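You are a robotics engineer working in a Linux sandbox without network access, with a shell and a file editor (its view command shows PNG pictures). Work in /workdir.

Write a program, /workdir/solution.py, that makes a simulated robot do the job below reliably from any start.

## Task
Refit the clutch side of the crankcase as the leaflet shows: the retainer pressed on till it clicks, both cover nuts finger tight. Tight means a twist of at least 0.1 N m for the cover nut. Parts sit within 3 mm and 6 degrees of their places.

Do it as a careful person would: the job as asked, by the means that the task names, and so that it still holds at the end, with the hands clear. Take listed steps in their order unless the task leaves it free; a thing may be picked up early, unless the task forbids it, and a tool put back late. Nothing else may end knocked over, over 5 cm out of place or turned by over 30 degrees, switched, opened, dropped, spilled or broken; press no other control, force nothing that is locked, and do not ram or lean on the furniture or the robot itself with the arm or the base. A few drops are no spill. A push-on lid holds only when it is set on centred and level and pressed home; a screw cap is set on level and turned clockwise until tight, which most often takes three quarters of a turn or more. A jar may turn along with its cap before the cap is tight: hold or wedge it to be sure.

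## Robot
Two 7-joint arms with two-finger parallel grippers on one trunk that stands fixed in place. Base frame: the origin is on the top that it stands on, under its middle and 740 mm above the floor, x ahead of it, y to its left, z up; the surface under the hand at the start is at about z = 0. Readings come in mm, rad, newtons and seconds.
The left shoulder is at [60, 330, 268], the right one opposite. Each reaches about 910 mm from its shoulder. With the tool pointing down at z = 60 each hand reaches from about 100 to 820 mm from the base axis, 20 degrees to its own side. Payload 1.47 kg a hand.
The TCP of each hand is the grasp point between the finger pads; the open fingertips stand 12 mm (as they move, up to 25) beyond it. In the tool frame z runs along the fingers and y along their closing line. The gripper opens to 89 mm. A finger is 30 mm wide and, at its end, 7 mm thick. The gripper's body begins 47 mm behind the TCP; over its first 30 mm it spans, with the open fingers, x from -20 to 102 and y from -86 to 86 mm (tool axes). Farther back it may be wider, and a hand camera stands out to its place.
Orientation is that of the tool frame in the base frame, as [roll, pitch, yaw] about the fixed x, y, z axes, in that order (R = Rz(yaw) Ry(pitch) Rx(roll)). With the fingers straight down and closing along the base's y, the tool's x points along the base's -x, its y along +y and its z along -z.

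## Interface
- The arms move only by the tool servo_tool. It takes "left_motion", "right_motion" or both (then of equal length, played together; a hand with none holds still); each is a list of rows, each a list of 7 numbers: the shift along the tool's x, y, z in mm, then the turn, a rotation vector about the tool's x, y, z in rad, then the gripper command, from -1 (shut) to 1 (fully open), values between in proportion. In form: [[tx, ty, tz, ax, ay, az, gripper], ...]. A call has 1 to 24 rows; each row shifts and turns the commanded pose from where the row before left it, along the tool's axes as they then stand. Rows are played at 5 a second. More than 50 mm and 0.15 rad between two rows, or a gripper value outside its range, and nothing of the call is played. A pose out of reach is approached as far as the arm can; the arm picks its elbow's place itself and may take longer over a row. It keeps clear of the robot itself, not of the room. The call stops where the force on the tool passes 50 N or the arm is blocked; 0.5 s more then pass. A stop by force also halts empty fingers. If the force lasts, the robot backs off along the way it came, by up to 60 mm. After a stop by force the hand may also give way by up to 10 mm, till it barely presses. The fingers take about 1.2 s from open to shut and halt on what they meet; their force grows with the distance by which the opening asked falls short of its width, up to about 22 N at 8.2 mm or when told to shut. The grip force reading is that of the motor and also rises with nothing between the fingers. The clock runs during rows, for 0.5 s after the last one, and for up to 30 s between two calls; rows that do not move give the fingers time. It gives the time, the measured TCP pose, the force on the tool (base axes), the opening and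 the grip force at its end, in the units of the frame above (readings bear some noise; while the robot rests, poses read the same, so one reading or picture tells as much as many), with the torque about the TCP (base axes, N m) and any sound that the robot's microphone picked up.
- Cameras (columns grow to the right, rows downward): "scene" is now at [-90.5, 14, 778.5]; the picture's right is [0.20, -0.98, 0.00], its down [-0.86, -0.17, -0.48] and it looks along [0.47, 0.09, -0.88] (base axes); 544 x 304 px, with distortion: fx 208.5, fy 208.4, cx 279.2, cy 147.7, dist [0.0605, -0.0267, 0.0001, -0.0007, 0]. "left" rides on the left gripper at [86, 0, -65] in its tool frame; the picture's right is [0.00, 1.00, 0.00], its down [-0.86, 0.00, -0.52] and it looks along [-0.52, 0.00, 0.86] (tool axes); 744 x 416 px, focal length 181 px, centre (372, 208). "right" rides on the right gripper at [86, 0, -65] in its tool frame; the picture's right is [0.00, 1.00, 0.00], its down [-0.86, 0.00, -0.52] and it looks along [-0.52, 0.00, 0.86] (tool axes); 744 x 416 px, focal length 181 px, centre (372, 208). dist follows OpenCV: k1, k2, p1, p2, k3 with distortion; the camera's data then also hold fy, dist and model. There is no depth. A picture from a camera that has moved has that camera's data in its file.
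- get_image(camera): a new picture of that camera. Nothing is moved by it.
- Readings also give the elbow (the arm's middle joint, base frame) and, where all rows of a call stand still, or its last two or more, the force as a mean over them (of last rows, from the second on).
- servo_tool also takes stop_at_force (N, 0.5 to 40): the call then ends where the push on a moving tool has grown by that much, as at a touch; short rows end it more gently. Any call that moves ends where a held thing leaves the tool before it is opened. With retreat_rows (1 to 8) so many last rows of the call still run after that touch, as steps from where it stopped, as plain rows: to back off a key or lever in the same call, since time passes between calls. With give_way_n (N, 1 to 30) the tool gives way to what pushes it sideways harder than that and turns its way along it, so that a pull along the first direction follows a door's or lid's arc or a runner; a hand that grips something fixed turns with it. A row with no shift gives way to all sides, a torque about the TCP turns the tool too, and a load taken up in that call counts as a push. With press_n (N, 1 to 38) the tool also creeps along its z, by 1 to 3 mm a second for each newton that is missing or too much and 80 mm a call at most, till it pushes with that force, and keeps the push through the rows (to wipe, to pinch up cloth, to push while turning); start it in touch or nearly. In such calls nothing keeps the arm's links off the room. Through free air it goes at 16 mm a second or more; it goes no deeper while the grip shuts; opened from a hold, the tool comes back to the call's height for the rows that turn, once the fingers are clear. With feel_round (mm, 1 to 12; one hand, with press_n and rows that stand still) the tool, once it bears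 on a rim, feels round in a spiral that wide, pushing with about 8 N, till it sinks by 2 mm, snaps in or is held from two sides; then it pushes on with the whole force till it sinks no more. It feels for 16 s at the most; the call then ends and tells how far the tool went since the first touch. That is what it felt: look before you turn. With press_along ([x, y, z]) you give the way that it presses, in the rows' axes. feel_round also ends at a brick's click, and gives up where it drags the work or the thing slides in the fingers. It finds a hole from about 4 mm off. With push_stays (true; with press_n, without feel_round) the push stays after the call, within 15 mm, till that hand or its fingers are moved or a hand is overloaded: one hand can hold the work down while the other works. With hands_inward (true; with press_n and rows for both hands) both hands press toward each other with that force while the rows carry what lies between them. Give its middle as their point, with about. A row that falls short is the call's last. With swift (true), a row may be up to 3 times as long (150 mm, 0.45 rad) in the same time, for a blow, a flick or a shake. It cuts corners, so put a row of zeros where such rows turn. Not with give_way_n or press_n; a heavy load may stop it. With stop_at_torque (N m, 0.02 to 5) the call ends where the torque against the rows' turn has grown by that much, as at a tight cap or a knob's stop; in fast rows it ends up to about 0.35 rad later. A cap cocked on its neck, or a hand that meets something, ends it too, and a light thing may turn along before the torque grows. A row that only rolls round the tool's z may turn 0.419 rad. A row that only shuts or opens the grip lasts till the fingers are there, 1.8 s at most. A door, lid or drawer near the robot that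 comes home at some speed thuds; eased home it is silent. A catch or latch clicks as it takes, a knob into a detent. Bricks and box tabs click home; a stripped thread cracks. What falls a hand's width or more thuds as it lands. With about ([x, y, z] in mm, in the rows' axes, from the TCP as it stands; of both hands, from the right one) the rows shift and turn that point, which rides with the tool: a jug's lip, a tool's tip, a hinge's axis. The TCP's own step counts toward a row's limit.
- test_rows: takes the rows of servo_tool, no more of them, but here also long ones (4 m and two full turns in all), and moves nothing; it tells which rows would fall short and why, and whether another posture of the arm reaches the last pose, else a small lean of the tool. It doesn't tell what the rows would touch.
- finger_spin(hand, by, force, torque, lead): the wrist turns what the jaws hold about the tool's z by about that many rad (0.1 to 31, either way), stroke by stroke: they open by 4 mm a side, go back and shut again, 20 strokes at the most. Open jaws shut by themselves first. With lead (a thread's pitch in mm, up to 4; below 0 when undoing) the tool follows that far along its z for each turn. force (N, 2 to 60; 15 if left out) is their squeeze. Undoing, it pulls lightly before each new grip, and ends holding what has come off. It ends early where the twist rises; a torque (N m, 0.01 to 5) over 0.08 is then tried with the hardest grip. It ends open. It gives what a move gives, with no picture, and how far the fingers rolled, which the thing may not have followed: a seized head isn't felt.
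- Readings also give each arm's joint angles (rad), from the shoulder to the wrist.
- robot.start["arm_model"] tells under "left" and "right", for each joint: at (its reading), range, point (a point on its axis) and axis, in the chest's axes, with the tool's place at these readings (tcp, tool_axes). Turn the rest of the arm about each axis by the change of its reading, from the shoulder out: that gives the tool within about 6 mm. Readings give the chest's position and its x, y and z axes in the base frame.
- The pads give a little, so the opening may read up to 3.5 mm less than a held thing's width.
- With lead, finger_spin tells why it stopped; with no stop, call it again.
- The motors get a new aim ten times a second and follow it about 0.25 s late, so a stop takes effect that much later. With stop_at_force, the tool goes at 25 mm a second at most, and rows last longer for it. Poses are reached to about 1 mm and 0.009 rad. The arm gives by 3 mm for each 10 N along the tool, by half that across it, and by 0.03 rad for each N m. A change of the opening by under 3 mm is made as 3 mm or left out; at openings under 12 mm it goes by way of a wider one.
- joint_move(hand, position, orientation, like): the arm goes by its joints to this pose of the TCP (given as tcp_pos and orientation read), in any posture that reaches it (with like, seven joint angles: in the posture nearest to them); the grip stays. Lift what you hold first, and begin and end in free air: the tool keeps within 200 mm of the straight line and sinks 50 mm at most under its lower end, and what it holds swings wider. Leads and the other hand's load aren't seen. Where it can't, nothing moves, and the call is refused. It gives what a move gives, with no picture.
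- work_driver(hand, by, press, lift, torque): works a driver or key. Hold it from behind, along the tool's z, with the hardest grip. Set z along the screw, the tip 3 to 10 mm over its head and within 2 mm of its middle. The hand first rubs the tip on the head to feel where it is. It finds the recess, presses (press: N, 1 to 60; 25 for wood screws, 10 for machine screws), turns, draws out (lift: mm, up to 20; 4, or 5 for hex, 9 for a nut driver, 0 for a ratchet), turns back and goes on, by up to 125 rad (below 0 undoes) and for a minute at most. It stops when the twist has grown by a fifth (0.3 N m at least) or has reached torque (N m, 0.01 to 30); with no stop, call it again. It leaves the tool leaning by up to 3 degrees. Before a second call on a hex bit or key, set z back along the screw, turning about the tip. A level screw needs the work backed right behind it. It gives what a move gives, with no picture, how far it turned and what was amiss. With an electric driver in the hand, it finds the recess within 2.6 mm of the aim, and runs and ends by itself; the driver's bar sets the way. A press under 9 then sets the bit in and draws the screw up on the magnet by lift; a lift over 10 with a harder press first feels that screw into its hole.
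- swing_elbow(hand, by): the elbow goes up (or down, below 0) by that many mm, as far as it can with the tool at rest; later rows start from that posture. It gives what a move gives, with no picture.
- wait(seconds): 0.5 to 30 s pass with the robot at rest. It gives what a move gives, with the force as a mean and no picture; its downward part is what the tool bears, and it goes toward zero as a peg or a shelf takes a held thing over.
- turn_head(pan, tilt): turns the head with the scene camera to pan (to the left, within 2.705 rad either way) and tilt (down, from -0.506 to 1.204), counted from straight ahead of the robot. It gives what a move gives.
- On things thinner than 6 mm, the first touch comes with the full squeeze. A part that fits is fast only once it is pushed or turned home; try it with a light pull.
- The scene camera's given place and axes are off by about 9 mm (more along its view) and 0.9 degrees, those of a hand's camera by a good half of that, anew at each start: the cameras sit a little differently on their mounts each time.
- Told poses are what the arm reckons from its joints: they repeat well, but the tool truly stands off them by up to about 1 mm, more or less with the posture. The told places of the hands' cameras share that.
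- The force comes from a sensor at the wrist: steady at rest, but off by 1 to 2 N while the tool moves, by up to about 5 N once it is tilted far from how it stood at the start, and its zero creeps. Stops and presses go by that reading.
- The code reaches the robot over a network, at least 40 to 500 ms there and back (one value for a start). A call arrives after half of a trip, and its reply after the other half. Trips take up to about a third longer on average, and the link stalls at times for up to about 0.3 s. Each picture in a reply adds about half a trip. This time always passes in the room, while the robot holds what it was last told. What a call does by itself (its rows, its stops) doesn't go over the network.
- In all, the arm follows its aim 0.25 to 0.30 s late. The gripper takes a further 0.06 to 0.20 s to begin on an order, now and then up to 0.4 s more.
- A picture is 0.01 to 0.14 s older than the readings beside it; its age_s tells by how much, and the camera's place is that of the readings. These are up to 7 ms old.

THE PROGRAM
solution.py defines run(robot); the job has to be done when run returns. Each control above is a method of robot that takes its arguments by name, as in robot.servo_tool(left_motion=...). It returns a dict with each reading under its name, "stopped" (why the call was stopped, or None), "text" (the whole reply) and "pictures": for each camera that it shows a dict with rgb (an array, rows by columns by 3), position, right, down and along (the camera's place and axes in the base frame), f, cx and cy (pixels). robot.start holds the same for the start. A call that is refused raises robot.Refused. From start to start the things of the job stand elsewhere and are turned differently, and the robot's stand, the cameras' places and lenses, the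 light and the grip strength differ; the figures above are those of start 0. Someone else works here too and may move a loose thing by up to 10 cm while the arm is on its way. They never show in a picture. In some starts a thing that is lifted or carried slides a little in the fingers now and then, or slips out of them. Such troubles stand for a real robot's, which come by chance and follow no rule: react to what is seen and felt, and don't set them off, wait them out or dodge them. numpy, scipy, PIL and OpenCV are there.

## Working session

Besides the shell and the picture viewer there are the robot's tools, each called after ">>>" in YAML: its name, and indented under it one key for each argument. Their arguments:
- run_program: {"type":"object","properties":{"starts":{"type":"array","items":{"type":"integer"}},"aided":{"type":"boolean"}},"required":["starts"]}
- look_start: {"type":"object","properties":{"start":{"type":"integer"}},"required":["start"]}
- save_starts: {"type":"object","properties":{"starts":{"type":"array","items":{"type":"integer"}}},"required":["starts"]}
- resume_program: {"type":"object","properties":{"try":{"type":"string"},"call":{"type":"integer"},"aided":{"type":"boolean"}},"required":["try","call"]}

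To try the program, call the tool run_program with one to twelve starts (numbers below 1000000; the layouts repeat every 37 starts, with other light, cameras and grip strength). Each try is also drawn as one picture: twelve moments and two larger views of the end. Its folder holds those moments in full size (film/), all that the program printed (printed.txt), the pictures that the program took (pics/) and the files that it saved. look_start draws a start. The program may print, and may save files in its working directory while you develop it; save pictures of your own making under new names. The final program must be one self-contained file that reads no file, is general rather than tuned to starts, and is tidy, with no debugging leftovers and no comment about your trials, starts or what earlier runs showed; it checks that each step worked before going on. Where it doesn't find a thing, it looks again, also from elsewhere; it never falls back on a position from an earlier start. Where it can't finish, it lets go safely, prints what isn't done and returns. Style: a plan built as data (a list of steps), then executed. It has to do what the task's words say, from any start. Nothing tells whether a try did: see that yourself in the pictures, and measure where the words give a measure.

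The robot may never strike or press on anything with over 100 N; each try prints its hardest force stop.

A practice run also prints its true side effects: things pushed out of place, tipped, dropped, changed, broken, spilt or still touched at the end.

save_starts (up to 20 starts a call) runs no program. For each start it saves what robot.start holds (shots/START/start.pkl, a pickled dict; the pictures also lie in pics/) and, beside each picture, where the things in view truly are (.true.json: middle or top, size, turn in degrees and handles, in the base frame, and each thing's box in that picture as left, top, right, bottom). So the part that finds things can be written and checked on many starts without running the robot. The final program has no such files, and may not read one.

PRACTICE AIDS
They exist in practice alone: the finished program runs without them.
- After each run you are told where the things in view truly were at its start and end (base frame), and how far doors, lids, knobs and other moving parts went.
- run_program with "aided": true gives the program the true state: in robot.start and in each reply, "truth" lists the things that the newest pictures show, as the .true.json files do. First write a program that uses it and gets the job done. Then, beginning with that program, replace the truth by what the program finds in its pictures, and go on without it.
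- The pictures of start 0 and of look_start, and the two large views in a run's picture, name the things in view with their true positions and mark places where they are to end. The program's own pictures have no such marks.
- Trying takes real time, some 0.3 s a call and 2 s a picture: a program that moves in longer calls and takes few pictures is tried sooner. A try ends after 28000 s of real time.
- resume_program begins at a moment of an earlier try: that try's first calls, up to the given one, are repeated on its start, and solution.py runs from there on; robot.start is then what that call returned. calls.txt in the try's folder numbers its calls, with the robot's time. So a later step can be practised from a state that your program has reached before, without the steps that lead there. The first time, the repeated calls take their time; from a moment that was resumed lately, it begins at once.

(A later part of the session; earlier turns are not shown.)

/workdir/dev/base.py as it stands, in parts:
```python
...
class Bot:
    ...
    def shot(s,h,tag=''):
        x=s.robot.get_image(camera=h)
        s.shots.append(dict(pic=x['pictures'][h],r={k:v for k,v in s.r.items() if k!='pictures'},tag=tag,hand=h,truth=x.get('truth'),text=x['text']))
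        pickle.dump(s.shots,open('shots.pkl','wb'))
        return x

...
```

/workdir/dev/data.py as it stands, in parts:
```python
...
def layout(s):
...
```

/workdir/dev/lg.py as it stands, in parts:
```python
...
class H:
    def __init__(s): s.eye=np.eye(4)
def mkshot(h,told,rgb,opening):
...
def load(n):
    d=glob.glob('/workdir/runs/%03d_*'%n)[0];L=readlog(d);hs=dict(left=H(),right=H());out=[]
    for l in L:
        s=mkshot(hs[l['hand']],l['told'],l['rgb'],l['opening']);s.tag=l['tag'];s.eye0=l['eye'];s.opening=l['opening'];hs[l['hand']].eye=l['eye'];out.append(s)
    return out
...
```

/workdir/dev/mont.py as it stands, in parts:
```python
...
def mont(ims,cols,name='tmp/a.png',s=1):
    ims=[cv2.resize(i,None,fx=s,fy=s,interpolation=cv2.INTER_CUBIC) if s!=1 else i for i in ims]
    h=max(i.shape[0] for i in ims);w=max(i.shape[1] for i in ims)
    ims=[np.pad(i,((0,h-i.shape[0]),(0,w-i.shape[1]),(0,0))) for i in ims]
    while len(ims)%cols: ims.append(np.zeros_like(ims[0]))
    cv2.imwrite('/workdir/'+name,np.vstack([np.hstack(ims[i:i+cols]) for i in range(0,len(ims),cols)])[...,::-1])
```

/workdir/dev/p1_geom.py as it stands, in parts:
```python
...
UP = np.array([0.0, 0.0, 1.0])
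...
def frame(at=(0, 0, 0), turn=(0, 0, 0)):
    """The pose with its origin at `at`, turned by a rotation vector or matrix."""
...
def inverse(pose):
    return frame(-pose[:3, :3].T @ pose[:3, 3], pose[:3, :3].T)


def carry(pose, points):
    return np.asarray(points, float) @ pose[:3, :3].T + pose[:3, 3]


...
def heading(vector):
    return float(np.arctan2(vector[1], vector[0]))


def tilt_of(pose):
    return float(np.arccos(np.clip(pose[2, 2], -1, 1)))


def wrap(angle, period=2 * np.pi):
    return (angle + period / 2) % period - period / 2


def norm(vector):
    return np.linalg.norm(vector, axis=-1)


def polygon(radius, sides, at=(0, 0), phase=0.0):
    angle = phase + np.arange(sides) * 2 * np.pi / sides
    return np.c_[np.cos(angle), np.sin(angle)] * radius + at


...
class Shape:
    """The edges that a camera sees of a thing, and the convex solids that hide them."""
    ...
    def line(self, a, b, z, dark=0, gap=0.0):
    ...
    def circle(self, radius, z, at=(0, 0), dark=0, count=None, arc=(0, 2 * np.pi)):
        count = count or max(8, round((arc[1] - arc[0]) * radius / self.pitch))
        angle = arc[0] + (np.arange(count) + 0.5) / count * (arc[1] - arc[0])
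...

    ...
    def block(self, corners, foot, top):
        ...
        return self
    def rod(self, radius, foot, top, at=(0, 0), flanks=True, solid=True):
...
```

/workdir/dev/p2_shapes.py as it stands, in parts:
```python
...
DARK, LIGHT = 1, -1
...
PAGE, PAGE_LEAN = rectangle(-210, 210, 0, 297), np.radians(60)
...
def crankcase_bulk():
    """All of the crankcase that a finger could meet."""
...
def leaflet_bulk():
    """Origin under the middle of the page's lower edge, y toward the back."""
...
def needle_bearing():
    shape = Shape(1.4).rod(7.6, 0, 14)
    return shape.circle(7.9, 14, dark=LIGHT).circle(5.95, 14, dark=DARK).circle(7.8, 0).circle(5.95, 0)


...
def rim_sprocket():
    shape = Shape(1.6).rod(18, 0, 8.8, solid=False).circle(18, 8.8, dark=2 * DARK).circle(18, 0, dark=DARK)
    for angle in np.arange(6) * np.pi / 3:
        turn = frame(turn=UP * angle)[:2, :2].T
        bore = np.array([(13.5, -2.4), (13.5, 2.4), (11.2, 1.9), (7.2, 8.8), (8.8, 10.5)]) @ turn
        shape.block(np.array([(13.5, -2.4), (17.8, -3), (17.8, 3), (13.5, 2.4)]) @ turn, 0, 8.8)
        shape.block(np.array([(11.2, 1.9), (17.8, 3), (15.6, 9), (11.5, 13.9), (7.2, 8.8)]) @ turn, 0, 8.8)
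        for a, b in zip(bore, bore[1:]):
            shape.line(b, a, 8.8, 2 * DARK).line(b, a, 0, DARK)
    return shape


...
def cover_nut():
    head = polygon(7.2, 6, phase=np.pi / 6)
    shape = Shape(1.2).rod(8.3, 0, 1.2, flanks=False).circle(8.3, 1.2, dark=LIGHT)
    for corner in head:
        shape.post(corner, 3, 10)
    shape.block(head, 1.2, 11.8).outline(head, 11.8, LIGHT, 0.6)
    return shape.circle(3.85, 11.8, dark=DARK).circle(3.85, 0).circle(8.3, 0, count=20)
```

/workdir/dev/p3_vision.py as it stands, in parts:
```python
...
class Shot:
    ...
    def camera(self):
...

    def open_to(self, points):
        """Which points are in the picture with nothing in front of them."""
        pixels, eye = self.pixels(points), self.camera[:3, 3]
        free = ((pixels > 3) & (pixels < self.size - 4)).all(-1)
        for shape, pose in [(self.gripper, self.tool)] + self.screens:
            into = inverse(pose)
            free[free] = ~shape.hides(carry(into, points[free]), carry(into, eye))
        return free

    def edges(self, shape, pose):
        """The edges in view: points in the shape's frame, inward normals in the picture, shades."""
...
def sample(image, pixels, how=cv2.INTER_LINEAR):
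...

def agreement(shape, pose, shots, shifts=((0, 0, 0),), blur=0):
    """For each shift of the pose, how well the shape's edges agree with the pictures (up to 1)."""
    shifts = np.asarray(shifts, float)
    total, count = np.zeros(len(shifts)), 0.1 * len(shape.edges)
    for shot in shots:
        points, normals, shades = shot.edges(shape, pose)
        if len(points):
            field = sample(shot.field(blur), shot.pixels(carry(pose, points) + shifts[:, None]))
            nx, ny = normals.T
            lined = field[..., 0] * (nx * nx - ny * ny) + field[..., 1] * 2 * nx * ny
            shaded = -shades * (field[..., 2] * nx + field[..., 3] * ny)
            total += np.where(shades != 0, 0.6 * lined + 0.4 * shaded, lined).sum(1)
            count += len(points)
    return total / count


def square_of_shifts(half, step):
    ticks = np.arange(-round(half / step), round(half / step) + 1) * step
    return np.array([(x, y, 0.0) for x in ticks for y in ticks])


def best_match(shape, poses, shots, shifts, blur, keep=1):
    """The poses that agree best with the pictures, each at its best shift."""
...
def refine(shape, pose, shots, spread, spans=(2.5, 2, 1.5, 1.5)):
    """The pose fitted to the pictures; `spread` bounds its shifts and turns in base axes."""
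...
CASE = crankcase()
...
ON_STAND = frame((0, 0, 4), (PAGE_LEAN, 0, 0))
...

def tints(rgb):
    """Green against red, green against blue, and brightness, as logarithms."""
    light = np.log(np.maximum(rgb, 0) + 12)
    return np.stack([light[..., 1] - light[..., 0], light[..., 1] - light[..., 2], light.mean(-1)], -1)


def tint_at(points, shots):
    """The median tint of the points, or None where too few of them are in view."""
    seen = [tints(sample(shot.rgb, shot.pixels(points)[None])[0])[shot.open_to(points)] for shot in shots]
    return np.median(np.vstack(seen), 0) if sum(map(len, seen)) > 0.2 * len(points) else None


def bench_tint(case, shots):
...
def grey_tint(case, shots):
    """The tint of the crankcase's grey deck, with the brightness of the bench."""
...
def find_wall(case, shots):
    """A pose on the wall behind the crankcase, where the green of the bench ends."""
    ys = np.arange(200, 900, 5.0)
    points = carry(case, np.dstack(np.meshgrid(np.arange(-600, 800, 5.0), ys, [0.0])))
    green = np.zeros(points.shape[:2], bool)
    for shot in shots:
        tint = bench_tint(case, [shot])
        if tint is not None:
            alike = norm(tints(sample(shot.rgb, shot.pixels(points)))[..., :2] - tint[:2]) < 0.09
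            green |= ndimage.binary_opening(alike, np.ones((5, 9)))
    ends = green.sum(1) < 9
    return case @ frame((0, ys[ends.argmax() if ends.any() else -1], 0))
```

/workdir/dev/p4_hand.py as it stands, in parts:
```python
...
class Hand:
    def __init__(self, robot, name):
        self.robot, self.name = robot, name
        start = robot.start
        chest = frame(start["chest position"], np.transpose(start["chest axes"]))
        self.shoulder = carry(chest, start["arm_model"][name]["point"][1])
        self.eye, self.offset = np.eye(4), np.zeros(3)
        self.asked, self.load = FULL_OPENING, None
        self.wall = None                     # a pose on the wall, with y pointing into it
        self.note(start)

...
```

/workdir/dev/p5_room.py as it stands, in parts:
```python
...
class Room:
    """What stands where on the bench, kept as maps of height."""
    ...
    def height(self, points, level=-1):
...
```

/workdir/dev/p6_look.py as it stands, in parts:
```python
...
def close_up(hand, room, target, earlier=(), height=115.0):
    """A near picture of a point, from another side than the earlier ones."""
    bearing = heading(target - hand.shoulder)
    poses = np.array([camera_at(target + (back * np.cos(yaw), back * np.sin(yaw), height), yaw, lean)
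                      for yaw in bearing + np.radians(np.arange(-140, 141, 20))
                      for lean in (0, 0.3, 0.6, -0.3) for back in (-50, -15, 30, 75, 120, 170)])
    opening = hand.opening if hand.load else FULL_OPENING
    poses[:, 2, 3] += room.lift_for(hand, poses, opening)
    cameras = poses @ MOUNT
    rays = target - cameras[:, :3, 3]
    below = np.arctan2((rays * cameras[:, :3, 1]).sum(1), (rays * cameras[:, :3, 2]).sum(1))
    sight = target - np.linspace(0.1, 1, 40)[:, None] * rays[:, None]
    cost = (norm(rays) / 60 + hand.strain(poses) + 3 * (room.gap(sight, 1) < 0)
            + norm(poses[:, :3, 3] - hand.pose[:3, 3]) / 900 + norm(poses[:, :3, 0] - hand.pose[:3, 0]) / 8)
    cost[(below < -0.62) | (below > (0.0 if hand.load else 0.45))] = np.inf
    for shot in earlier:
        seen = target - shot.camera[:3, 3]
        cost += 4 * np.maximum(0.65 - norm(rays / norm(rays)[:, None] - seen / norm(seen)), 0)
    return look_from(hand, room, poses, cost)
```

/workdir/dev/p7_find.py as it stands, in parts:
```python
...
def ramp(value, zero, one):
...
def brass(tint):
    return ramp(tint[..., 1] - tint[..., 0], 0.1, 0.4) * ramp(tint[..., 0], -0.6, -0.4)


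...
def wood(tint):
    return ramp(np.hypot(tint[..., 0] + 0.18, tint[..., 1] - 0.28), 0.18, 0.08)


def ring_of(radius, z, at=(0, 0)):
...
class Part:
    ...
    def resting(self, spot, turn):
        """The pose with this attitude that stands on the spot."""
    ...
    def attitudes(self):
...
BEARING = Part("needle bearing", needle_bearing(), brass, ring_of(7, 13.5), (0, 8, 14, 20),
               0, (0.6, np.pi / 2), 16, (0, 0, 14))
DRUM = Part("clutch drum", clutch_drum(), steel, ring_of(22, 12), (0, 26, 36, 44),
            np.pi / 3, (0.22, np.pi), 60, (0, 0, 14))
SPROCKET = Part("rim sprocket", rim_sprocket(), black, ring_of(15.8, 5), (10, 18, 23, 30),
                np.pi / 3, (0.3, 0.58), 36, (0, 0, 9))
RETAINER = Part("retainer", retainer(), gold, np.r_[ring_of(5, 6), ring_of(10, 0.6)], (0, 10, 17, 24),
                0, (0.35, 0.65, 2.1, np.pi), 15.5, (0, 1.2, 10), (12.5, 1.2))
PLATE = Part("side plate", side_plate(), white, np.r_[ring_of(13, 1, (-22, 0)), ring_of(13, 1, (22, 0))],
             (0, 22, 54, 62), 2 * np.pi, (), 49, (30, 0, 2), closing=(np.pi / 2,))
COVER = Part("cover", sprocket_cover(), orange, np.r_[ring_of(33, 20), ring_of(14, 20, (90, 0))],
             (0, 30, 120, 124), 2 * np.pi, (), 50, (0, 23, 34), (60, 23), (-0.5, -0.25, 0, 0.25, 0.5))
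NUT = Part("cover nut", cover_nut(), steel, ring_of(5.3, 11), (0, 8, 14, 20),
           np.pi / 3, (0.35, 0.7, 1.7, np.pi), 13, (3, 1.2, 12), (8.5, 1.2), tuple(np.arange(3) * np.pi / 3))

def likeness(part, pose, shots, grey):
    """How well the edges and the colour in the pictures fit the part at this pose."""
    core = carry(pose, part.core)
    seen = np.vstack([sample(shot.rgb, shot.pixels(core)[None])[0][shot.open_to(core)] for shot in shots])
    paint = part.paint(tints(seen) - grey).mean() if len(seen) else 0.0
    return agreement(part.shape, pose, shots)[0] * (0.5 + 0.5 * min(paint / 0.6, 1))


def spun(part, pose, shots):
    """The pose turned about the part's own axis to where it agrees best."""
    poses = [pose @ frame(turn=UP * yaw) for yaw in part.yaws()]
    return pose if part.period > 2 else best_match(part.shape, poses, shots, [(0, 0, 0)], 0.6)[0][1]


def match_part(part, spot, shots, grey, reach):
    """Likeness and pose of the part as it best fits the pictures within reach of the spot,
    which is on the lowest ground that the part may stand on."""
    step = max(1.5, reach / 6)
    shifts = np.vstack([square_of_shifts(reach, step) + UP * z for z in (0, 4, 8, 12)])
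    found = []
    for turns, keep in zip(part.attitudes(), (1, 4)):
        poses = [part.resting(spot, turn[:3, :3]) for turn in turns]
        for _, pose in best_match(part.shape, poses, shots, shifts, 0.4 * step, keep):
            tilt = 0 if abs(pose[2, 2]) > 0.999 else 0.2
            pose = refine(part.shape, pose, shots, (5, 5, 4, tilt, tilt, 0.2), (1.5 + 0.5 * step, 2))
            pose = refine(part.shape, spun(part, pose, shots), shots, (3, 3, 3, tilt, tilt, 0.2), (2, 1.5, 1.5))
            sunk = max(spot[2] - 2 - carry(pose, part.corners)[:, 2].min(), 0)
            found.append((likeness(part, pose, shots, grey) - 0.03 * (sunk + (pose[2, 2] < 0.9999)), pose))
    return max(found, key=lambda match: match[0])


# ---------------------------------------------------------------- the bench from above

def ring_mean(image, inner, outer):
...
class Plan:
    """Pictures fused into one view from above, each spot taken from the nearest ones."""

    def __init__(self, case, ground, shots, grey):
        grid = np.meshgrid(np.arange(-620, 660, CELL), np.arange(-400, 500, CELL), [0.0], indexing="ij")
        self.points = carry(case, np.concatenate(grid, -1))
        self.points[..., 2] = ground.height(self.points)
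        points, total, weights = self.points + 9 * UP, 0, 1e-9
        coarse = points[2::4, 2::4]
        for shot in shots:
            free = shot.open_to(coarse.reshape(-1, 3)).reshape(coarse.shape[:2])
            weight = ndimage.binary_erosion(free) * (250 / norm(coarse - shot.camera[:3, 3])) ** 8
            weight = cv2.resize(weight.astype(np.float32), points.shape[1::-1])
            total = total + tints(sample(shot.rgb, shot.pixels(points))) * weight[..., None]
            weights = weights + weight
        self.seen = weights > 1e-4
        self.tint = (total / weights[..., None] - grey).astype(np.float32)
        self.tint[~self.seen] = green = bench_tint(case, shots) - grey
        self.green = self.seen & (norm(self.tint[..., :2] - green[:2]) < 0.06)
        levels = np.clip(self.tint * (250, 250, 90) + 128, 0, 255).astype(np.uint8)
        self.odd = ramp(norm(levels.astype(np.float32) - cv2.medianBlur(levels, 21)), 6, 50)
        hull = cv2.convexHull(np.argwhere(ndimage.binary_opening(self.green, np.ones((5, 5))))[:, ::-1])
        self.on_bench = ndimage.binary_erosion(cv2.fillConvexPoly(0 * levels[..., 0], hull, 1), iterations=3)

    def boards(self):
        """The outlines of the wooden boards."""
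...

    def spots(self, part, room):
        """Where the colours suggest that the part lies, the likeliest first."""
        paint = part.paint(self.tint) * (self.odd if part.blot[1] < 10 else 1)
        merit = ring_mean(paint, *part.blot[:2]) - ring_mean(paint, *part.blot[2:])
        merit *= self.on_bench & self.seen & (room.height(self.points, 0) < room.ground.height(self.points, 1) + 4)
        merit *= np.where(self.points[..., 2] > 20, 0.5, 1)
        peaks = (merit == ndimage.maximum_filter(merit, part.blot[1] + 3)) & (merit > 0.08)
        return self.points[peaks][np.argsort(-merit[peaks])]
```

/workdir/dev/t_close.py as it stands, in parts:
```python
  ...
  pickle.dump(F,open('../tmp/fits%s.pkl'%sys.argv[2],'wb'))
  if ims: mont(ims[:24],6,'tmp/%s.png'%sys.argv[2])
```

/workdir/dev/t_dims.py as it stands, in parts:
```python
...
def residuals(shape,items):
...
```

```bash
cd /workdir/dev; python - <<'E'
p='p7_find.py';s=open(p).read()
s=s.replace('''    return ramp(tint[..., 1] - tint[..., 0], 0.1, 0.4) * ramp(tint[..., 0], -0.6, -0.4)''','''    return ramp(tint[..., 1] - tint[..., 0], 0.1, 0.4) * ramp(tint[..., 0], -0.6, -0.4) * (1 - 0.7 * wood(tint))''')
s=s.replace('''    return ramp(np.hypot(tint[..., 0] + 0.18, tint[..., 1] - 0.28), 0.18, 0.08)''','''    return ramp(np.hypot(tint[..., 0] + 0.18, tint[..., 1] - 0.28), 0.16, 0.07) * ramp(tint[..., 2], -0.5, -0.2)''')
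old=s[s.index("def likeness("):s.index("def spun(")]
new='''def likeness(part, pose, shots):
    """How well the edges and the colour in the pictures fit the part at this pose."""
    core = carry(pose, part.core)
    paint = [fit for shot in shots for fit in part.paint(shot.tints(core))[shot.open_to(core)]]
    return agreement(part.shape, pose, shots)[0] * min(0.3 + sum(paint) / (len(paint) + 1), 1)


'''
s=s.replace(old,new)
old=s[s.index("def match_part("):s.index("# ---------------------------------------------------------------- the bench from above")]
new='''def match_part(part, spot, shots, ground, reach):
    """Likeness and pose of the part as it best fits the pictures within reach of the spot."""
    low, step = ground.height(spot + ring_of(part.size[1] / 2, 0)).min(), max(1.5, reach / 6)
    levels = np.unique(np.r_[np.arange(0, 13, 4), ground.height(spot) - low + np.arange(0, 13, 4)] // 3 * 3)
    shifts = np.vstack([square_of_shifts(reach, step) + UP * z for z in levels])
    found = []
    for turns, keep in zip(part.attitudes(), (1, 5)):
        poses = [part.resting(np.r_[spot[:2], low], turn[:3, :3]) for turn in turns]
        for _, pose in best_match(part.shape, poses, shots, shifts, 0.4 * step, keep):
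            tilt = 0 if abs(pose[2, 2]) > 0.999 else 0.2
            pose = refine(part.shape, pose, shots, (5, 5, 4, tilt, tilt, 0.2), (1.5 + 0.5 * step, 2))
            pose = refine(part.shape, spun(part, pose, shots), shots, (3, 3, 3, tilt, tilt, 0.2), (2, 1.5, 1.5))
            core, lowest = carry(pose, part.core), carry(pose, part.corners)[:, 2].min()
            sunk = max(np.median(ground.height(core)) - lowest - 2 - 8 * np.sin(tilt_of(pose)) ** 0.5, low - lowest - 2, 0)
            found.append((likeness(part, pose, shots) - 0.03 * (sunk + (pose[2, 2] < 0.9999)), pose))
    return max(found, key=lambda match: match[0])


'''
s=s.replace(old,new)
s=s.replace("def __init__(self, case, ground, shots, grey):","def __init__(self, case, ground, shots):")
s=s.replace("total = total + tints(sample(shot.rgb, shot.pixels(points))) * weight[..., None]","total = total + shot.tints(points) * weight[..., None]")
s=s.replace("(total / weights[..., None] - grey).astype","(total / weights[..., None]).astype").replace("green = bench_tint(case, shots) - grey","green = bench_tint(case, shots)")
s=s.replace("np.arange(-400, 500, CELL)","np.arange(-400, 400, CELL)")
old=s[s.index("    def spots("):]
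new='''    def spots(self, part, room, ground):
        """Where the colours suggest that the part lies, the likeliest first."""
        paint = part.paint(self.tint) * (self.odd if part.blot[1] < 10 else 1)
        merit = ring_mean(paint, *part.blot[:2]) - ring_mean(paint, *part.blot[2:])
        floor = ground.height(self.points, 0)
        merit *= self.on_bench & self.seen & (room.height(self.points, 0) < floor + 4)
        merit *= np.where(floor > 12, 0.4, 1)
        peaks = (merit == ndimage.maximum_filter(merit, part.blot[1] + 3)) & (merit > 0.08)
        return sorted(zip(merit[peaks], self.points[peaks]), key=lambda spot: -spot[0])
'''
s=s.replace(old,new);open(p,'w').write(s)
p='p3_vision.py';s=open(p).read()
old=s[s.index("def tints(rgb)"):s.index("def tint_at")]
s=s.replace(old,"")
s=s.replace('''    def open_to(self, points):''','''    def tints(self, points):
        """Green against red, green against blue and brightness, as logarithms, less `hand.grey`."""
        pixels = self.pixels(points)
        light = np.log(sample(self.rgb, pixels.reshape(len(pixels), -1, 2)).reshape(points.shape) + 12)
        return light @ np.array([(-1, 0, 1 / 3), (1, 1, 1 / 3), (0, -1, 1 / 3)], np.float32) - self.hand.grey

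    def open_to(self, points):''')
s=s.replace("seen = [tints(sample(shot.rgb, shot.pixels(points)[None])[0])[shot.open_to(points)] for shot in shots]","seen = [shot.tints(points)[shot.open_to(points)] for shot in shots]")
s=s.replace("norm(tints(sample(shot.rgb, shot.pixels(points)))[..., :2] - tint[:2])","norm(shot.tints(points)[..., :2] - tint[:2])")
s=s.replace("[shot.open_to(points)] for shot in shots]\n    return np.median","[shot.open_to(points)] for shot in shots]\n    return np.median")
s=s.replace('''        for shape, pose in [(self.gripper, self.tool)] + self.screens:''','''        for shape, pose in [(self.gripper, self.tool)] + self.screens:''')
open(p,'w').write(s)
s=open('p4_hand.py').read().replace("self.eye, self.offset = np.eye(4), np.zeros(3)","self.eye, self.grey, self.offset = np.eye(4), np.zeros(3), np.zeros(3)");open('p4_hand.py','w').write(s)
s=open('lg.py').read().replace("s.eye=np.eye(4)","s.eye=np.eye(4);s.grey=np.zeros(3)");open('lg.py','w').write(s)
E
cat > t_common.py <<'E'
from data import *
from p7_find import *
import time
PARTS=dict(bearing=BEARING,drum=DRUM,sprocket=SPROCKET,retainer=RETAINER,plate=PLATE,cover=COVER,nut=NUT)
F={**pickle.load(open('../tmp/fitsa.pkl','rb')),**pickle.load(open('../tmp/fitsb.pkl','rb'))}
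def prep(s):
    m=layout(s);m['case'],m['hand'].eye=F[s,'cal'];case=m['case'];sh=m['survey'];m['hand'].grey=grey_tint(case,sh[:3])
    room=Room();ground=Room();room.put('case',crankcase_bulk(),case);ground.put('case',crankcase_bulk(),case);room.put('leaf',leaflet_bulk(),m['leaf'])
    foot=Shape(1).rod(66,0,30,flanks=False).rod(56,30,330,flanks=False)
    scr=[(CASE,case),(Shape(1).block(PAGE,-150,2),m['leaf']@ON_STAND),(Shape(1).rod(58,0,900,flanks=False),np.eye(4))]+[(foot,frame((60,y,0))) for y in(330,-330)]
    for x in m['shots']: x.screens=scr
    pl=Plan(case,ground,sh);bs=pl.boards()
    if len(bs)!=2: print(s,'boards',len(bs))
    for k,b in enumerate(bs):
        for r in(room,ground): r.put(k,Shape(1).block(b,0,10),np.eye(4))
    m.update(room=room,ground=ground,plan=pl,boards=bs);return m
E
cat > t_survey.py <<'E'
from t_common import *
R={}
for s in eval(sys.argv[1]):
    m=prep(s);case,sh,room,ground,pl=[m[k] for k in('case','survey','room','ground','plan')]
    R.setdefault('boards',[]).append(sorted(norm(b[1]-b[i]) for b in m['boards'][:2] for i in(0,2)))
    for n in('cover','plate','drum','sprocket','retainer','bearing','nut'):
        P=PARTS[n];tr=[t for n2,t,_ in m['parts'] if n2==n];L=[]
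        for k,(mer,spot) in enumerate(pl.spots(P,room,ground)[:dict(nut=6,cover=1,plate=1).get(n,3)]):
            near=sorted([x for x in sh if x.open_to(spot[None]+10*UP)[0]],key=lambda x:norm(x.camera[:3,3]-spot))[:3]
            sc,pose=match_part(P,spot,near,ground,dict(cover=72,plate=24,drum=12).get(n,9));c=carry(pose,P.middle)
            t=min(tr,key=lambda t:norm(c-t['centre']));e=norm(c-t['centre']);L.append((sc*mer**.5,e<9,sc,mer,k,pose))
            if e<9: R.setdefault(n+' true',[]).append((sc,mer,e,abs(np.degrees(tilt_of(pose))-t['tilt'])))
            else: R.setdefault(n+' false',[]).append((sc,mer,0,0))
        L.sort(key=lambda l:-l[0])
        for k,l in enumerate(L[:len(tr)]): room.put((n,k),P.shape,l[5])
        if not all(l[1] for l in L[:len(tr)]): print(s,n,[('T' if l[1] else 'f')+'%.2f/%.2f'%l[2:4] for l in L],carry(inverse(case),[l for l in L if not l[1]][0][5][:3,3]).round())
for n,r in sorted(R.items()): print(n,*np.percentile(r,[0,10,50,90,100],axis=0).T[:4 if n[-5:]!='false' else 2])
E
export OMP_NUM_THREADS=1 OPENBLAS_NUM_THREADS=1; time (python t_survey.py "range(0,19)" > ../tmp/o1 & python t_survey.py "range(19,37)"; wait; cat ../tmp/o1)
```

```text
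23 nut ['f0.36/0.47', 'T0.29/0.72', 'f0.30/0.47', 'T0.19/0.75', 'f0.23/0.49', 'f0.20/0.41'] [303. 239.   7.]
27 nut ['T0.51/0.51', 'f0.25/0.37', 'f0.20/0.50', 'f0.22/0.37', 'f0.18/0.47', 'f0.13/0.45'] [ 67. -51.  17.]
29 nut ['T0.40/0.71', 'f0.35/0.36', 'T0.22/0.54', 'f0.22/0.46', 'f0.14/0.39', 'f0.11/0.44'] [169.  58.  10.]
34 nut ['T0.36/0.70', 'f0.36/0.39', 'f0.22/0.55', 'f0.20/0.43', 'f0.15/0.49', 'f0.11/0.35'] [168.  58.   8.]
35 nut ['T0.49/0.70', 'f0.37/0.42', 'T0.26/0.66', 'f0.19/0.41', 'f-0.40/0.45', 'f-0.71/0.44'] [168.  58.  10.]
bearing false [0.04 0.07 0.19 0.36 0.4 ] [0.31 0.35 0.45 0.66 0.81]
bearing true [0.39 0.46 0.54 0.63 0.69] [0.74 0.88 0.93 0.97 0.98] [0.43 0.53 1.15 2.42 2.84] [ 0.    0.    0.   11.84 22.92]
boards [75.23 75.8  76.38 76.78 77.3 ] [168.   169.09 170.49 171.16 171.25] [168.   170.   171.06 171.87 172.  ] [198.   199.05 200.52 201.07 201.55]
cover true [0.69 0.8  0.84 0.85 0.86] [0.91 0.95 1.   1.   1.  ] [0.16 0.43 1.1  1.99 3.67] [0. 0. 0. 0. 0.]
drum false [-0.15 -0.07  0.05  0.12  0.14] [0.38 0.42 0.46 0.5  0.52]
drum true [0.58 0.6  0.69 0.74 0.79] [0.81 0.89 0.93 0.95 0.96] [0.6  0.7  1.32 1.76 2.96] [0.   0.   0.44 0.68 0.81]
nut false [-0.71  0.06  0.18  0.33  0.37] [0.35 0.37 0.43 0.5  0.63]
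nut true [0.19 0.29 0.4  0.51 0.58] [0.39 0.51 0.65 0.74 0.85] [0.42 0.53 1.22 2.07 3.42] [  0.     0.     0.   128.35 180.  ]
plate true [0.75 0.8  0.88 0.91 0.92] [0.97 0.98 0.99 1.   1.  ] [0.3  0.6  1.26 2.03 3.19] [0. 0. 0. 0. 0.]
retainer false [0.   0.06 0.34 0.42 0.45] [0.08 0.09 0.44 0.63 0.67]
retainer true [0.46 0.52 0.6  0.68 0.7 ] [0.44 0.5  0.89 0.99 0.99] [0.53 0.7  1.26 2.19 2.76] [  0.    0.    0.    6.8 180. ]
sprocket false [0.05 0.06 0.1  0.19 0.23] [0.33 0.39 0.45 0.51 0.57]
sprocket true [0.58 0.62 0.69 0.77 0.77] [0.67 0.75 0.92 0.97 0.99] [0.31 0.62 1.38 1.95 2.32] [0.   0.   0.   1.78 2.17]
3 bearing ['f0.35/0.52', 'T0.30/0.68', 'f0.29/0.41'] [-174.  140.    4.]
3 nut ['f0.34/0.72', 'f0.43/0.43', 'T0.39/0.51', 'T0.29/0.80', 'f0.20/0.41', 'f-0.07/0.38'] [  73. -280.   13.]
6 nut ['f0.31/0.52', 'f0.26/0.49', 'T0.23/0.53', 'f0.17/0.46', 'T0.15/0.56', 'f0.14/0.43'] [  6. -57.  19.]
14 nut ['T0.61/0.52', 'f0.37/0.42', 'f0.37/0.43', 'T0.28/0.72', 'f0.05/0.43', 'f0.02/0.42'] [167.  58.   9.]
16 nut ['f0.44/0.44', 'T0.30/0.77', 'T0.30/0.70', 'f0.30/0.45', 'f0.18/0.43', 'f0.12/0.44'] [168.  58.   9.]
17 drum ['f0.65/0.66', 'f0.12/0.46', 'f-0.06/0.45'] [-105.   20.   23.]
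bearing false [0.04 0.08 0.29 0.38 0.39] [0.31 0.36 0.48 0.73 0.79]
bearing true [0.3  0.46 0.55 0.63 0.68] [0.68 0.8  0.88 0.97 0.99] [0.3  0.62 1.26 2.63 3.01] [0.   0.   0.   1.01 5.32]
boards [75.23 75.79 76.29 76.83 77.32] [168.   168.   170.   171.03 171.41] [168.   170.   170.38 171.9  172.06] [198.93 199.37 200.53 201.94 202.64]
cover true [0.64 0.73 0.82 0.84 0.85] [0.95 0.96 1.   1.   1.  ] [0.77 0.92 1.14 3.61 5.36] [0. 0. 0. 0. 0.]
drum false [-0.76 -0.13  0.02  0.12  0.65] [0.39 0.42 0.46 0.49 0.66]
drum true [0.45 0.62 0.69 0.74 0.78] [0.85 0.87 0.93 0.96 0.96] [0.51 0.6  1.2  2.41 3.71] [0.   0.   0.19 1.09 1.53]
nut false [-0.92 -0.04  0.18  0.32  0.44] [0.34 0.4  0.45 0.51 0.72]
nut true [0.15 0.28 0.4  0.48 0.61] [0.43 0.49 0.59 0.74 0.86] [0.38 0.56 1.34 2.55 4.83] [  0.     0.     0.    61.69 180.  ]
plate true [0.59 0.71 0.87 0.91 0.92] [0.97 0.97 0.98 1.   1.  ] [0.41 0.66 1.2  2.18 3.32] [0. 0. 0. 0. 0.]
retainer false [0.05 0.08 0.31 0.4  0.42] [0.08 0.09 0.4  0.63 0.7 ]
retainer true [0.56 0.59 0.63 0.67 0.7 ] [0.37 0.67 0.85 0.92 0.94] [0.12 0.35 1.26 1.72 4.53] [  0.    0.    0.    6.4 180. ]
sprocket false [0.04 0.05 0.09 0.14 0.18] [0.35 0.4  0.46 0.51 0.62]
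sprocket true [0.43 0.6  0.73 0.75 0.76] [0.76 0.78 0.9  0.97 0.98] [0.56 0.68 1.28 1.97 3.06] [0.   0.   0.   0.32 3.02]
real	6m4.718s
user	11m32.392s
sys	0m5.367s
```

```bash
cd /workdir/dev; export OMP_NUM_THREADS=1 OPENBLAS_NUM_THREADS=1; python -m cProfile -s tottime t_survey.py "[17]" | grep -A14 "tottime" | cut -c1-150; cat > t1.py <<'E'
from t_common import *
m=prep(17);n,t,ss=[p for p in m['parts'] if p[0]=='drum'][0];print(t,carry(inverse(m['case']),t['centre']))
c=np.array(t['centre']);sc,P=match_part(DRUM,c*(1,1,0),ss,m['ground'],12);print(sc,carry(P,DRUM.middle))
sv=sorted(m['survey'],key=lambda x:norm(x.camera[:3,3]-c))
ims=[ov(x,[(DRUM.shape,P)],300,30) for x in ss+sv[:2]]
m=prep(22);n,t,ss=[p for p in m['parts'] if p[0]=='sprocket'][0];c=np.array(t['centre'])
sc,P=match_part(SPROCKET,c*(1,1,0),ss,m['ground'],6);print(sc,np.degrees(tilt_of(P)),P[:3,3],[x.camera[:3,3]-c for x in ss])
sv=sorted(m['survey'],key=lambda x:norm(x.camera[:3,3]-c))
ims+=[ov(x,[(SPROCKET.shape,P)],300) for x in ss+sv[:2]]
mont(ims,4)
E
python t1.py
```

```text
   ncalls  tottime  percall  cumtime  percall filename:lineno(function)
     1216    4.854    0.004   18.235    0.015 p3_vision.py:102(agreement)
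    32264    3.509    0.000    6.398    0.000 p3_vision.py:42(pixels)
   146564    3.017    0.000    3.049    0.000 p1_geom.py:27(carry)
    40392    2.709    0.000    3.336    0.000 p1_geom.py:140(hides)
   167378    1.763    0.000    1.763    0.000 {method 'reduce' of 'numpy.ufunc' objects}
     8947    1.745    0.000    1.745    0.000 {remap}
   273264    0.354    0.000    0.354    0.000 {built-in method numpy.asarray}
       45    0.326    0.007    0.326    0.007 {dilate}
     5854    0.306    0.000    3.911    0.001 p3_vision.py:52(open_to)
    72683    0.304    0.000    0.700    0.000 p1_geom.py:23(inverse)
     5298    0.258    0.000    1.645    0.000 p1_geom.py:148(seen_from)
       76    0.218    0.003    0.218    0.003 {GaussianBlur}
     5298    0.209    0.000    5.773    0.001 p3_vision.py:61(edges)
     3644    0.209    0.000    1.674    0.000 p3_vision.py:70(field)
{'name': 'clutch drum', 'centre': [554.0, 451.0, 22.0], 'size': [60.0, 60.0, 25.0], 'yaw': -17.0, 'tilt': 2, 'foot_top_z': [8.0, 36.0]} [-106.55   18.13   22.  ]
0.7338365801667848 [554.29 449.68  21.8 ]
0.6504438067664985 0.0 [696.85 490.43   7.22] [array([-52.67,   8.33, 164.52]), array([-34.83, -39.23, 171.  ])]
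```

View /workdir/tmp/a.png

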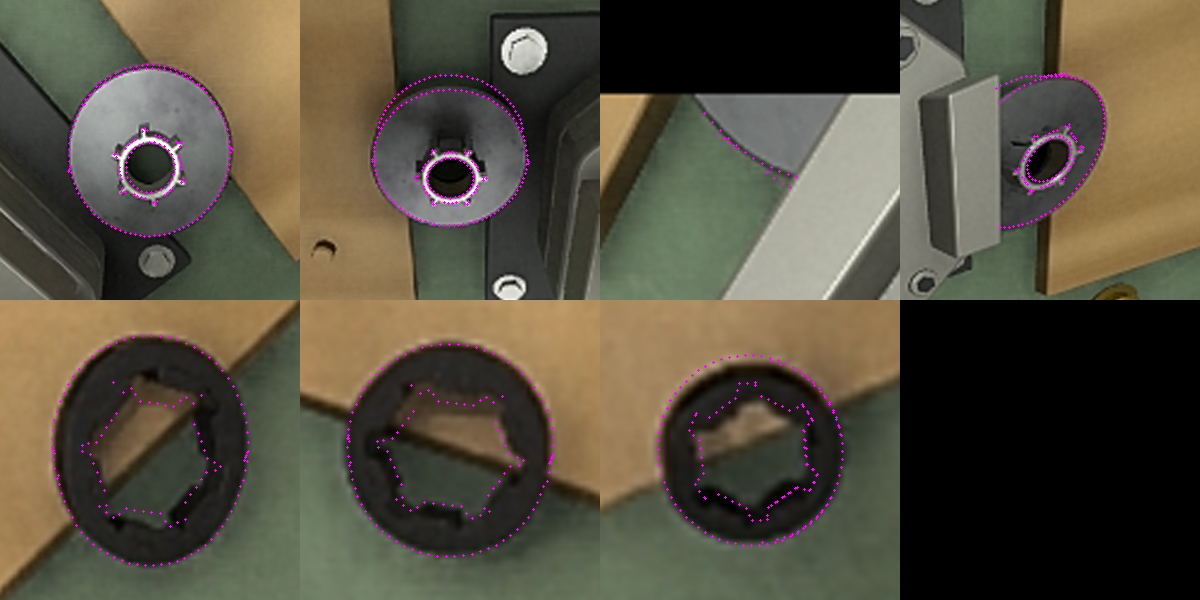

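```bash
cd /workdir/dev; export OMP_NUM_THREADS=1 OPENBLAS_NUM_THREADS=1; python - <<'E'
p='p3_vision.py';s=open(p).read()
old=s[s.index("def agreement("):s.index("def square_of_shifts")]
new='''def agreement(shape, pose, shots, shifts=((0, 0, 0),), blur=0):
    """For each shift of the pose, how well the shape's edges agree with the pictures (up to 1)."""
    total, count = np.zeros(len(shifts)), 0.1 * len(shape.edges)
    for shot in shots:
        points, normals, shades = shot.edges(shape, pose)
        if len(points):
            into = inverse(shot.camera)
            x, y, z = (np.float32(carry(into @ pose, points).T[:, None])
                       + np.float32(into[:3, :3] @ np.transpose(shifts))[..., None])
            scale, (cx, cy) = np.float32(shot.focal) / np.maximum(z, 1), np.float32(shot.centre)
            field = cv2.remap(shot.field(blur), x * scale + cx, y * scale + cy, cv2.INTER_LINEAR)
            (nx, ny), lined = normals.T, np.where(shades != 0, 0.6, 1)
            expected = np.c_[lined * (nx * nx - ny * ny), lined * 2 * nx * ny, -0.4 * shades[:, None] * normals]
            total += field.reshape(len(shifts), -1) @ np.float32(expected.ravel())
            count += len(points)
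    return total / count


'''
s=s.replace(old,new);open(p,'w').write(s)
p='p6_look.py';s=open(p).read()
s=s.replace("cost += 4 * np.maximum(0.65 - norm","cost += 7 * np.maximum(0.7 - norm");open(p,'w').write(s)
E
cat > t_pdims.py <<'E'
from t_dims import residuals
from t_common import *
I={}
for s in range(0,37):
    m=layout(s);m['case'],m['hand'].eye=F[s,'cal']
    for k,(n,t,ss) in enumerate(m['parts']):
        if (s,k) in F and n in sys.argv[1:] and not(s in(5,10)) and t['tilt']<3:
            for x in ss: x.screens=[(CASE,m['case'])]
            P=F[s,k].copy();P[2,3]=t['foot_top_z'][0];P=refine(PARTS[n].shape,P,ss,(1,1,.05,0,0,.1))
            I.setdefault(n,[]).extend((x,P) for x in ss)
for n,it in I.items():
    print(n);sh=PARTS[n].shape
    sh.groups=[g for g in sh.groups][:dict(drum=7,sprocket=10,nut=30).get(n,30)]
    residuals(sh,it)
E
python t_pdims.py drum sprocket bearing > ../tmp/o1 & python t_pdims.py nut retainer plate; wait; cat ../tmp/o1
```

```text
nut
[-0. -0.  1.] out 0.08 dz -0.27 [ 0.03 -0.01] rms 0.34 3644
[ 3.  5. 12.] out -0.17 dz -0.07  rms 0.36 675
[-3.  5. 12.] out -0.11 dz 0.18  rms 0.28 676
[-6.  0. 12.] out -0.14 dz 0.02  rms 0.30 674
[-3. -5. 12.] out -0.10 dz -0.14  rms 0.47 678
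[ 3. -5. 12.] out -0.10 dz -0.35  rms 0.54 678
[ 6.  0. 12.] out -0.32 dz -0.34  rms 0.47 678
[-0. -0. 12.] out 0.04 dz 0.11 [-0.03  0.08] rms 0.28 2720
[-0. -0.  0.] out 0.05 dz 0.80 [ 0.06 -0.04] rms 0.38 1852
plate
[ 1. 24.  2.] out 0.11 dz -0.40  rms 0.18 2056
[-43.  -0.   2.] out 0.18 dz -0.36  rms 0.16 1170
[  1. -24.   2.] out 0.13 dz -0.00  rms 0.18 2154
[45.  0.  2.] out 0.22 dz -0.31  rms 0.20 818
[-20.   0.   2.] out 0.03 dz -0.25 [ 0.02 -0.06] rms 0.21 980
[20.  0.  2.] out 0.04 dz -0.26 [-0.04 -0.06] rms 0.22 980
retainer
[-0.  0.  1.] out 0.03 dz 0.29 [0.02 0.  ] rms 0.22 2996
[-0. -0. 10.] out -0.07 dz 0.07 [0.04 0.01] rms 0.24 1779
[ 0. -0.  1.] out 0.18 dz -0.77 [0.01 0.12] rms 0.61 1030
bearing
[ 0. -0. 14.] out -0.14 dz -0.33 [-0.01 -0.  ] rms 0.30 2232
[-0. -0. 14.] out 0.30 dz -0.29 [-0.03  0.06] rms 0.28 1782
[-0. -0.  0.] out -0.04 dz 0.11 [-0.   -0.04] rms 0.35 1266
drum
[-0. -0. 14.] out -0.04 dz 0.08 [-0.01 -0.01] rms 0.24 4463
[-0.  0.  0.] out 0.13 dz 0.54 [0.02 0.  ] rms 0.27 1061
[-0. -0. 25.] out 0.20 dz -0.13 [-0.    0.04] rms 0.34 1500
[ 9.  5. 25.] out -0.02 dz -0.52  rms 0.30 200
[12. -1. 25.] out -0.14 dz 0.21  rms 0.33 50
[13.  0. 25.] out 0.22 dz 0.21  rms 0.25 50
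[12.  1. 25.] out -0.17 dz 0.09  rms 0.45 50
sprocket
[-0.  0.  9.] out -0.03 dz -0.55 [-0.    0.02] rms 0.17 2543
[-0.  0.  0.] out -0.07 dz 1.26 [0.03 0.03] rms 0.21 1705
[14.  0.  9.] out 0.05 dz -0.10  rms 0.28 57
[14.  0.  0.] out -0.01 dz 0.37  rms 0.52 21
[9. 5. 9.] out -0.37 dz -0.78  rms 0.49 110
[9. 5. 0.] out -0.71 dz 0.45  rms 0.43 94
```

```bash
cd /workdir/dev; export OMP_NUM_THREADS=1 OPENBLAS_NUM_THREADS=1; python - <<'E'
p='p2_shapes.py';s=open(p).read()
s=s.replace(".circle(18, 8.8, dark=2 * DARK).circle(18, 0, dark=DARK)",".circle(18, 8.3, dark=2 * DARK).circle(18, 1, dark=DARK)")
s=s.replace("(11.2, 1.9), (7.2, 8.8), (8.8, 10.5)]) @ turn","(11.6, 2), (7.5, 9), (8.8, 10.5)]) @ turn").replace("[(11.2, 1.9), (17.8, 3), (15.6, 9), (11.5, 13.9), (7.2, 8.8)]) @ turn, 0, 8.8)","[(11.6, 2), (17.8, 3), (15.6, 9), (11.5, 13.9), (7.5, 9)]) @ turn, 0, 8.5)").replace("(13.5, 2.4)]) @ turn, 0, 8.8)","(13.5, 2.4)]) @ turn, 0, 8.5)")
s=s.replace("shape.line(b, a, 8.8, 2 * DARK).line(b, a, 0, DARK)","shape.line(b, a, 8.5, 2 * DARK).line(b, a, 0.2, DARK)").replace("polygon(7.2, 6","polygon(7.1, 6")
s=s.replace(".circle(7.9, 14, dark=LIGHT).circle(5.95, 14, dark=DARK)",".circle(7.85, 13.8, dark=LIGHT).circle(6.1, 13.8, dark=DARK)").replace("rod(7.6, 0, 14)","rod(7.6, 0, 13.9)")
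open(p,'w').write(s)
E
cat > t_false.py <<'E'
from t_common import *
R={};ims=[]
for s in eval(sys.argv[1]):
    m=prep(s);case,room,ground,pl=[m[k] for k in('case','room','ground','plan')]
    for k,(n,t,ss) in enumerate(m['parts']):
        if n in('cover','plate','drum') and (s,k) in F: room.put(k,PARTS[n].shape,F[s,k])
    close=[x for x in m['shots'] if x.tag not in('cal','survey')]
    for n in('nut','bearing','retainer'):
        P=PARTS[n]
        for mer,spot in pl.spots(P,room,ground)[:dict(nut=9).get(n,5)]:
            near=sorted([x for x in close if x.open_to(spot[None]+6*UP)[0] and norm(x.camera[:3,3]-spot)<200],key=lambda x:norm(x.camera[:3,3]-spot))[:2]
            if len(near)<2 or MOVED.get(s)==n: continue
            sc,pose=match_part(P,spot,near,ground,9);c=carry(pose,P.middle)
            tr=[t for n2,t,_ in m['parts'] if n2==n];t=min(tr,key=lambda t:norm(c-t['centre']));ok=norm(c-t['centre'])<6
            R.setdefault(n+str(ok),[]).append(sc)
            if ok and (sc<.42 or abs(np.degrees(tilt_of(pose))-t['tilt'])>8) or not ok and sc>.33:
                im=ov(near[0],[(P.shape,pose)],128,14);cv2.putText(im,'%d %s%s %.2f %d'%(s,n[0],'T' if ok else 'f',sc,np.degrees(tilt_of(pose))),(1,11),0,.42,(255,255,0));ims.append(im)
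for n,r in sorted(R.items()): print(n,len(r),np.percentile(r,[0,10,50,90,100]))
mont(ims[:30],10,'tmp/%s.png'%sys.argv[2])
E
time (python t_false.py "range(0,19)" a > ../tmp/o1 & python t_false.py "range(19,37)" b; wait; cat ../tmp/o1); python -c "
import cv2,numpy as np
cv2.imwrite('../tmp/a.png',np.vstack([cv2.imread('../tmp/%s.png'%k) for k in 'ab']))"
```

```text
bearingFalse 46 [0.01 0.06 0.19 0.41 0.44]
bearingTrue 17 [0.55 0.64 0.7  0.76 0.77]
nutFalse 45 [0.03 0.09 0.18 0.28 0.44]
nutTrue 34 [0.37 0.51 0.56 0.62 0.68]
retainerFalse 19 [-0.95  0.11  0.33  0.36  0.38]
retainerTrue 17 [0.47 0.6  0.67 0.74 0.77]
bearingFalse 50 [0.   0.06 0.19 0.43 0.49]
bearingTrue 19 [0.25 0.54 0.68 0.75 0.83]
nutFalse 61 [-0.76  0.03  0.18  0.28  0.42]
nutTrue 38 [0.26 0.51 0.57 0.63 0.67]
retainerFalse 28 [0.02 0.1  0.31 0.39 0.59]
retainerTrue 18 [0.59 0.64 0.68 0.72 0.78]
real	1m39.516s
user	3m1.174s
sys	0m3.873s
```

View /workdir/tmp/a.png

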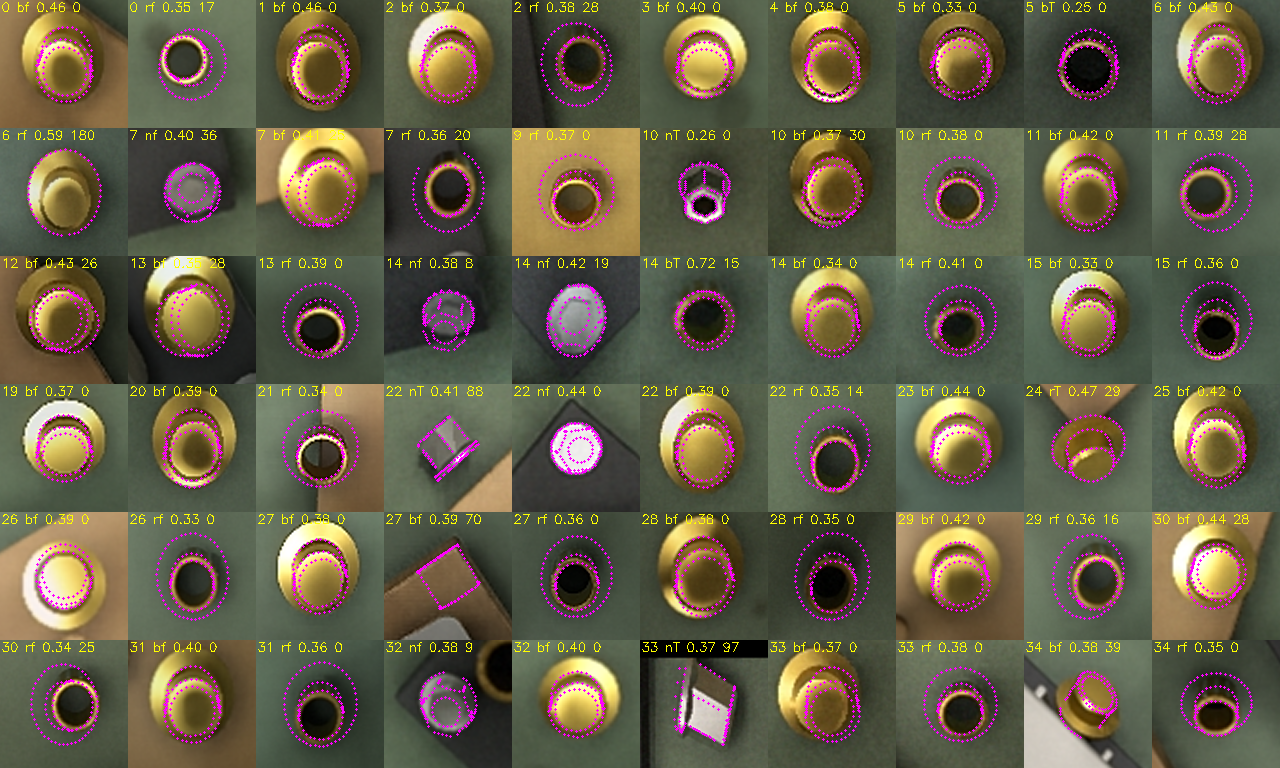

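```bash
cd /workdir; grep -h -i -E "spin|felt|feel|heard|twist" runs/012_start16/printed.txt runs/011_start16/printed.txt runs/010_start16/printed.txt| cut -c1-520 | head -12; grep -h "left the tool" runs/0{09,10,11}*/printed.txt | cut -c1-400 | head -2; cd dev; python - <<'E'
from t_common import *
R={}
for s in range(0,37,3):
    m=pickle.load(open(DIRS[s]+'/meta.pkl','rb'));ts=[t for t in m['truth'] if 'board' not in t['name'] and 'leaflet' not in t['name']]
    for k,t in enumerate(ts):
        n=t['name'].split()[-1]
        if (s,k) in F and PARTS[n].period and t['tilt']<3: R.setdefault(n,[]).append(np.degrees(wrap(heading(F[s,k][:,0])-np.radians(t['yaw']),PARTS[n].period)))
for n,r in R.items(): print(n,np.round(r))
E
```

```text
feel tcp [464.27 390.61 126.28] F [ 2.7 -2.   5.4] w 48.8 ff 27.6 t 243.0 ['the left tool went since the first touch: [-1.0, 0.2, -0.1]']
spin tcp [414.7  340.99 129.74] F [ 0.4  0.4 -0.4] w 21.2 ff 0.1 t 333.8 ['fingers rolled: 20.071', 'strokes: 7']
spin tcp [415.48 340.05 125.96] F [ 0.3  0.5 -0.1] w 20.4 ff 0.1 t 395.0 ['fingers rolled: 15.533', 'strokes: 6']
spin tcp [415.14 340.66 125.54] F [ 0.4  0.3 -0.3] w 20.4 ff 0.0 t 419.6 ['fingers rolled: 2.304', 'strokes: 3', 'stopped: the twist at the wrist rose to the torque asked for']
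spin tcp [386.34 312.54 127.33] F [-0.2  0.4 -0.2] w 21.2 ff 0.1 t 508.4 ['fingers rolled: 20.071', 'strokes: 7']
spin tcp [385.53 312.96 123.49] F [ 0.2  0.4 -0.3] w 21.2 ff 0.1 t 569.6 ['fingers rolled: 15.708', 'strokes: 6']
spin tcp [386.11 311.9  122.56] F [ 0.2  0.4 -0.2] w 21.2 ff 0.0 t 593.7 ['fingers rolled: 1.885', 'strokes: 3', 'stopped: the twist at the wrist rose to the torque asked for']
feel tcp [466.83 389.68 110.75] F [-0.4  4.5  8. ] w 0.0 ff 22.6 t 63.1 ['the left tool went since the first touch: [2.0, -0.9, 0.0]']
feel tcp [462.46 388.26  93.84] F [-0.2  1.2  0.7] w 34.8 ff 28.0 t 124.9 ['the left tool went since the first touch: [-2.5, -2.2, 0.1]', 'stopped in row 3 (left hand): it sank and bears again, or is held from two sides; the commanded pose is now the measured one']
press 12 tcp [465.15 391.02 108.54] F [-4.4 -0.1 12.3] w 16.8 ff 28.0 t 154.0 ['heard: snap']
HOP FAILED tcp [384.41 523.34  32.52] F [-0.1 -0.2 -0.1] w 58.8 ff 0.5 t 37.7 ['stopped in row 4 (left hand): the held thing left the tool; the commanded pose is now the measured one']
HOP FAILED tcp [471.21 387.82 168.69] F [0.1 0.6 0.2] w 0.0 ff 22.5 t 41.0 ['stopped in row 10 (left hand): the held thing left the tool; the commanded pose is now the measured one']
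nut [ 0. -2.  1.  2.  3.  2.  5.  3. -9.  0. -2.  2. -6. -0. -2. -1. -4. -1. -1. -0.  2.  1.  3.  4.  3.]
plate [-0. -0.  0.  0.  0. -1. -1.  0. -0.  0. -0.  0.  0.]
cover [ 0. -0.  1.  0. -0. -1. -1.  0.  0. -0.  1.  1.]
drum [ 0.  1. -1. -1.  1.  1. -0. -1. -0.  1.]
sprocket [ 23. -22.   5. -22.  -1. -22.  22. -23. -22. -22.]
```

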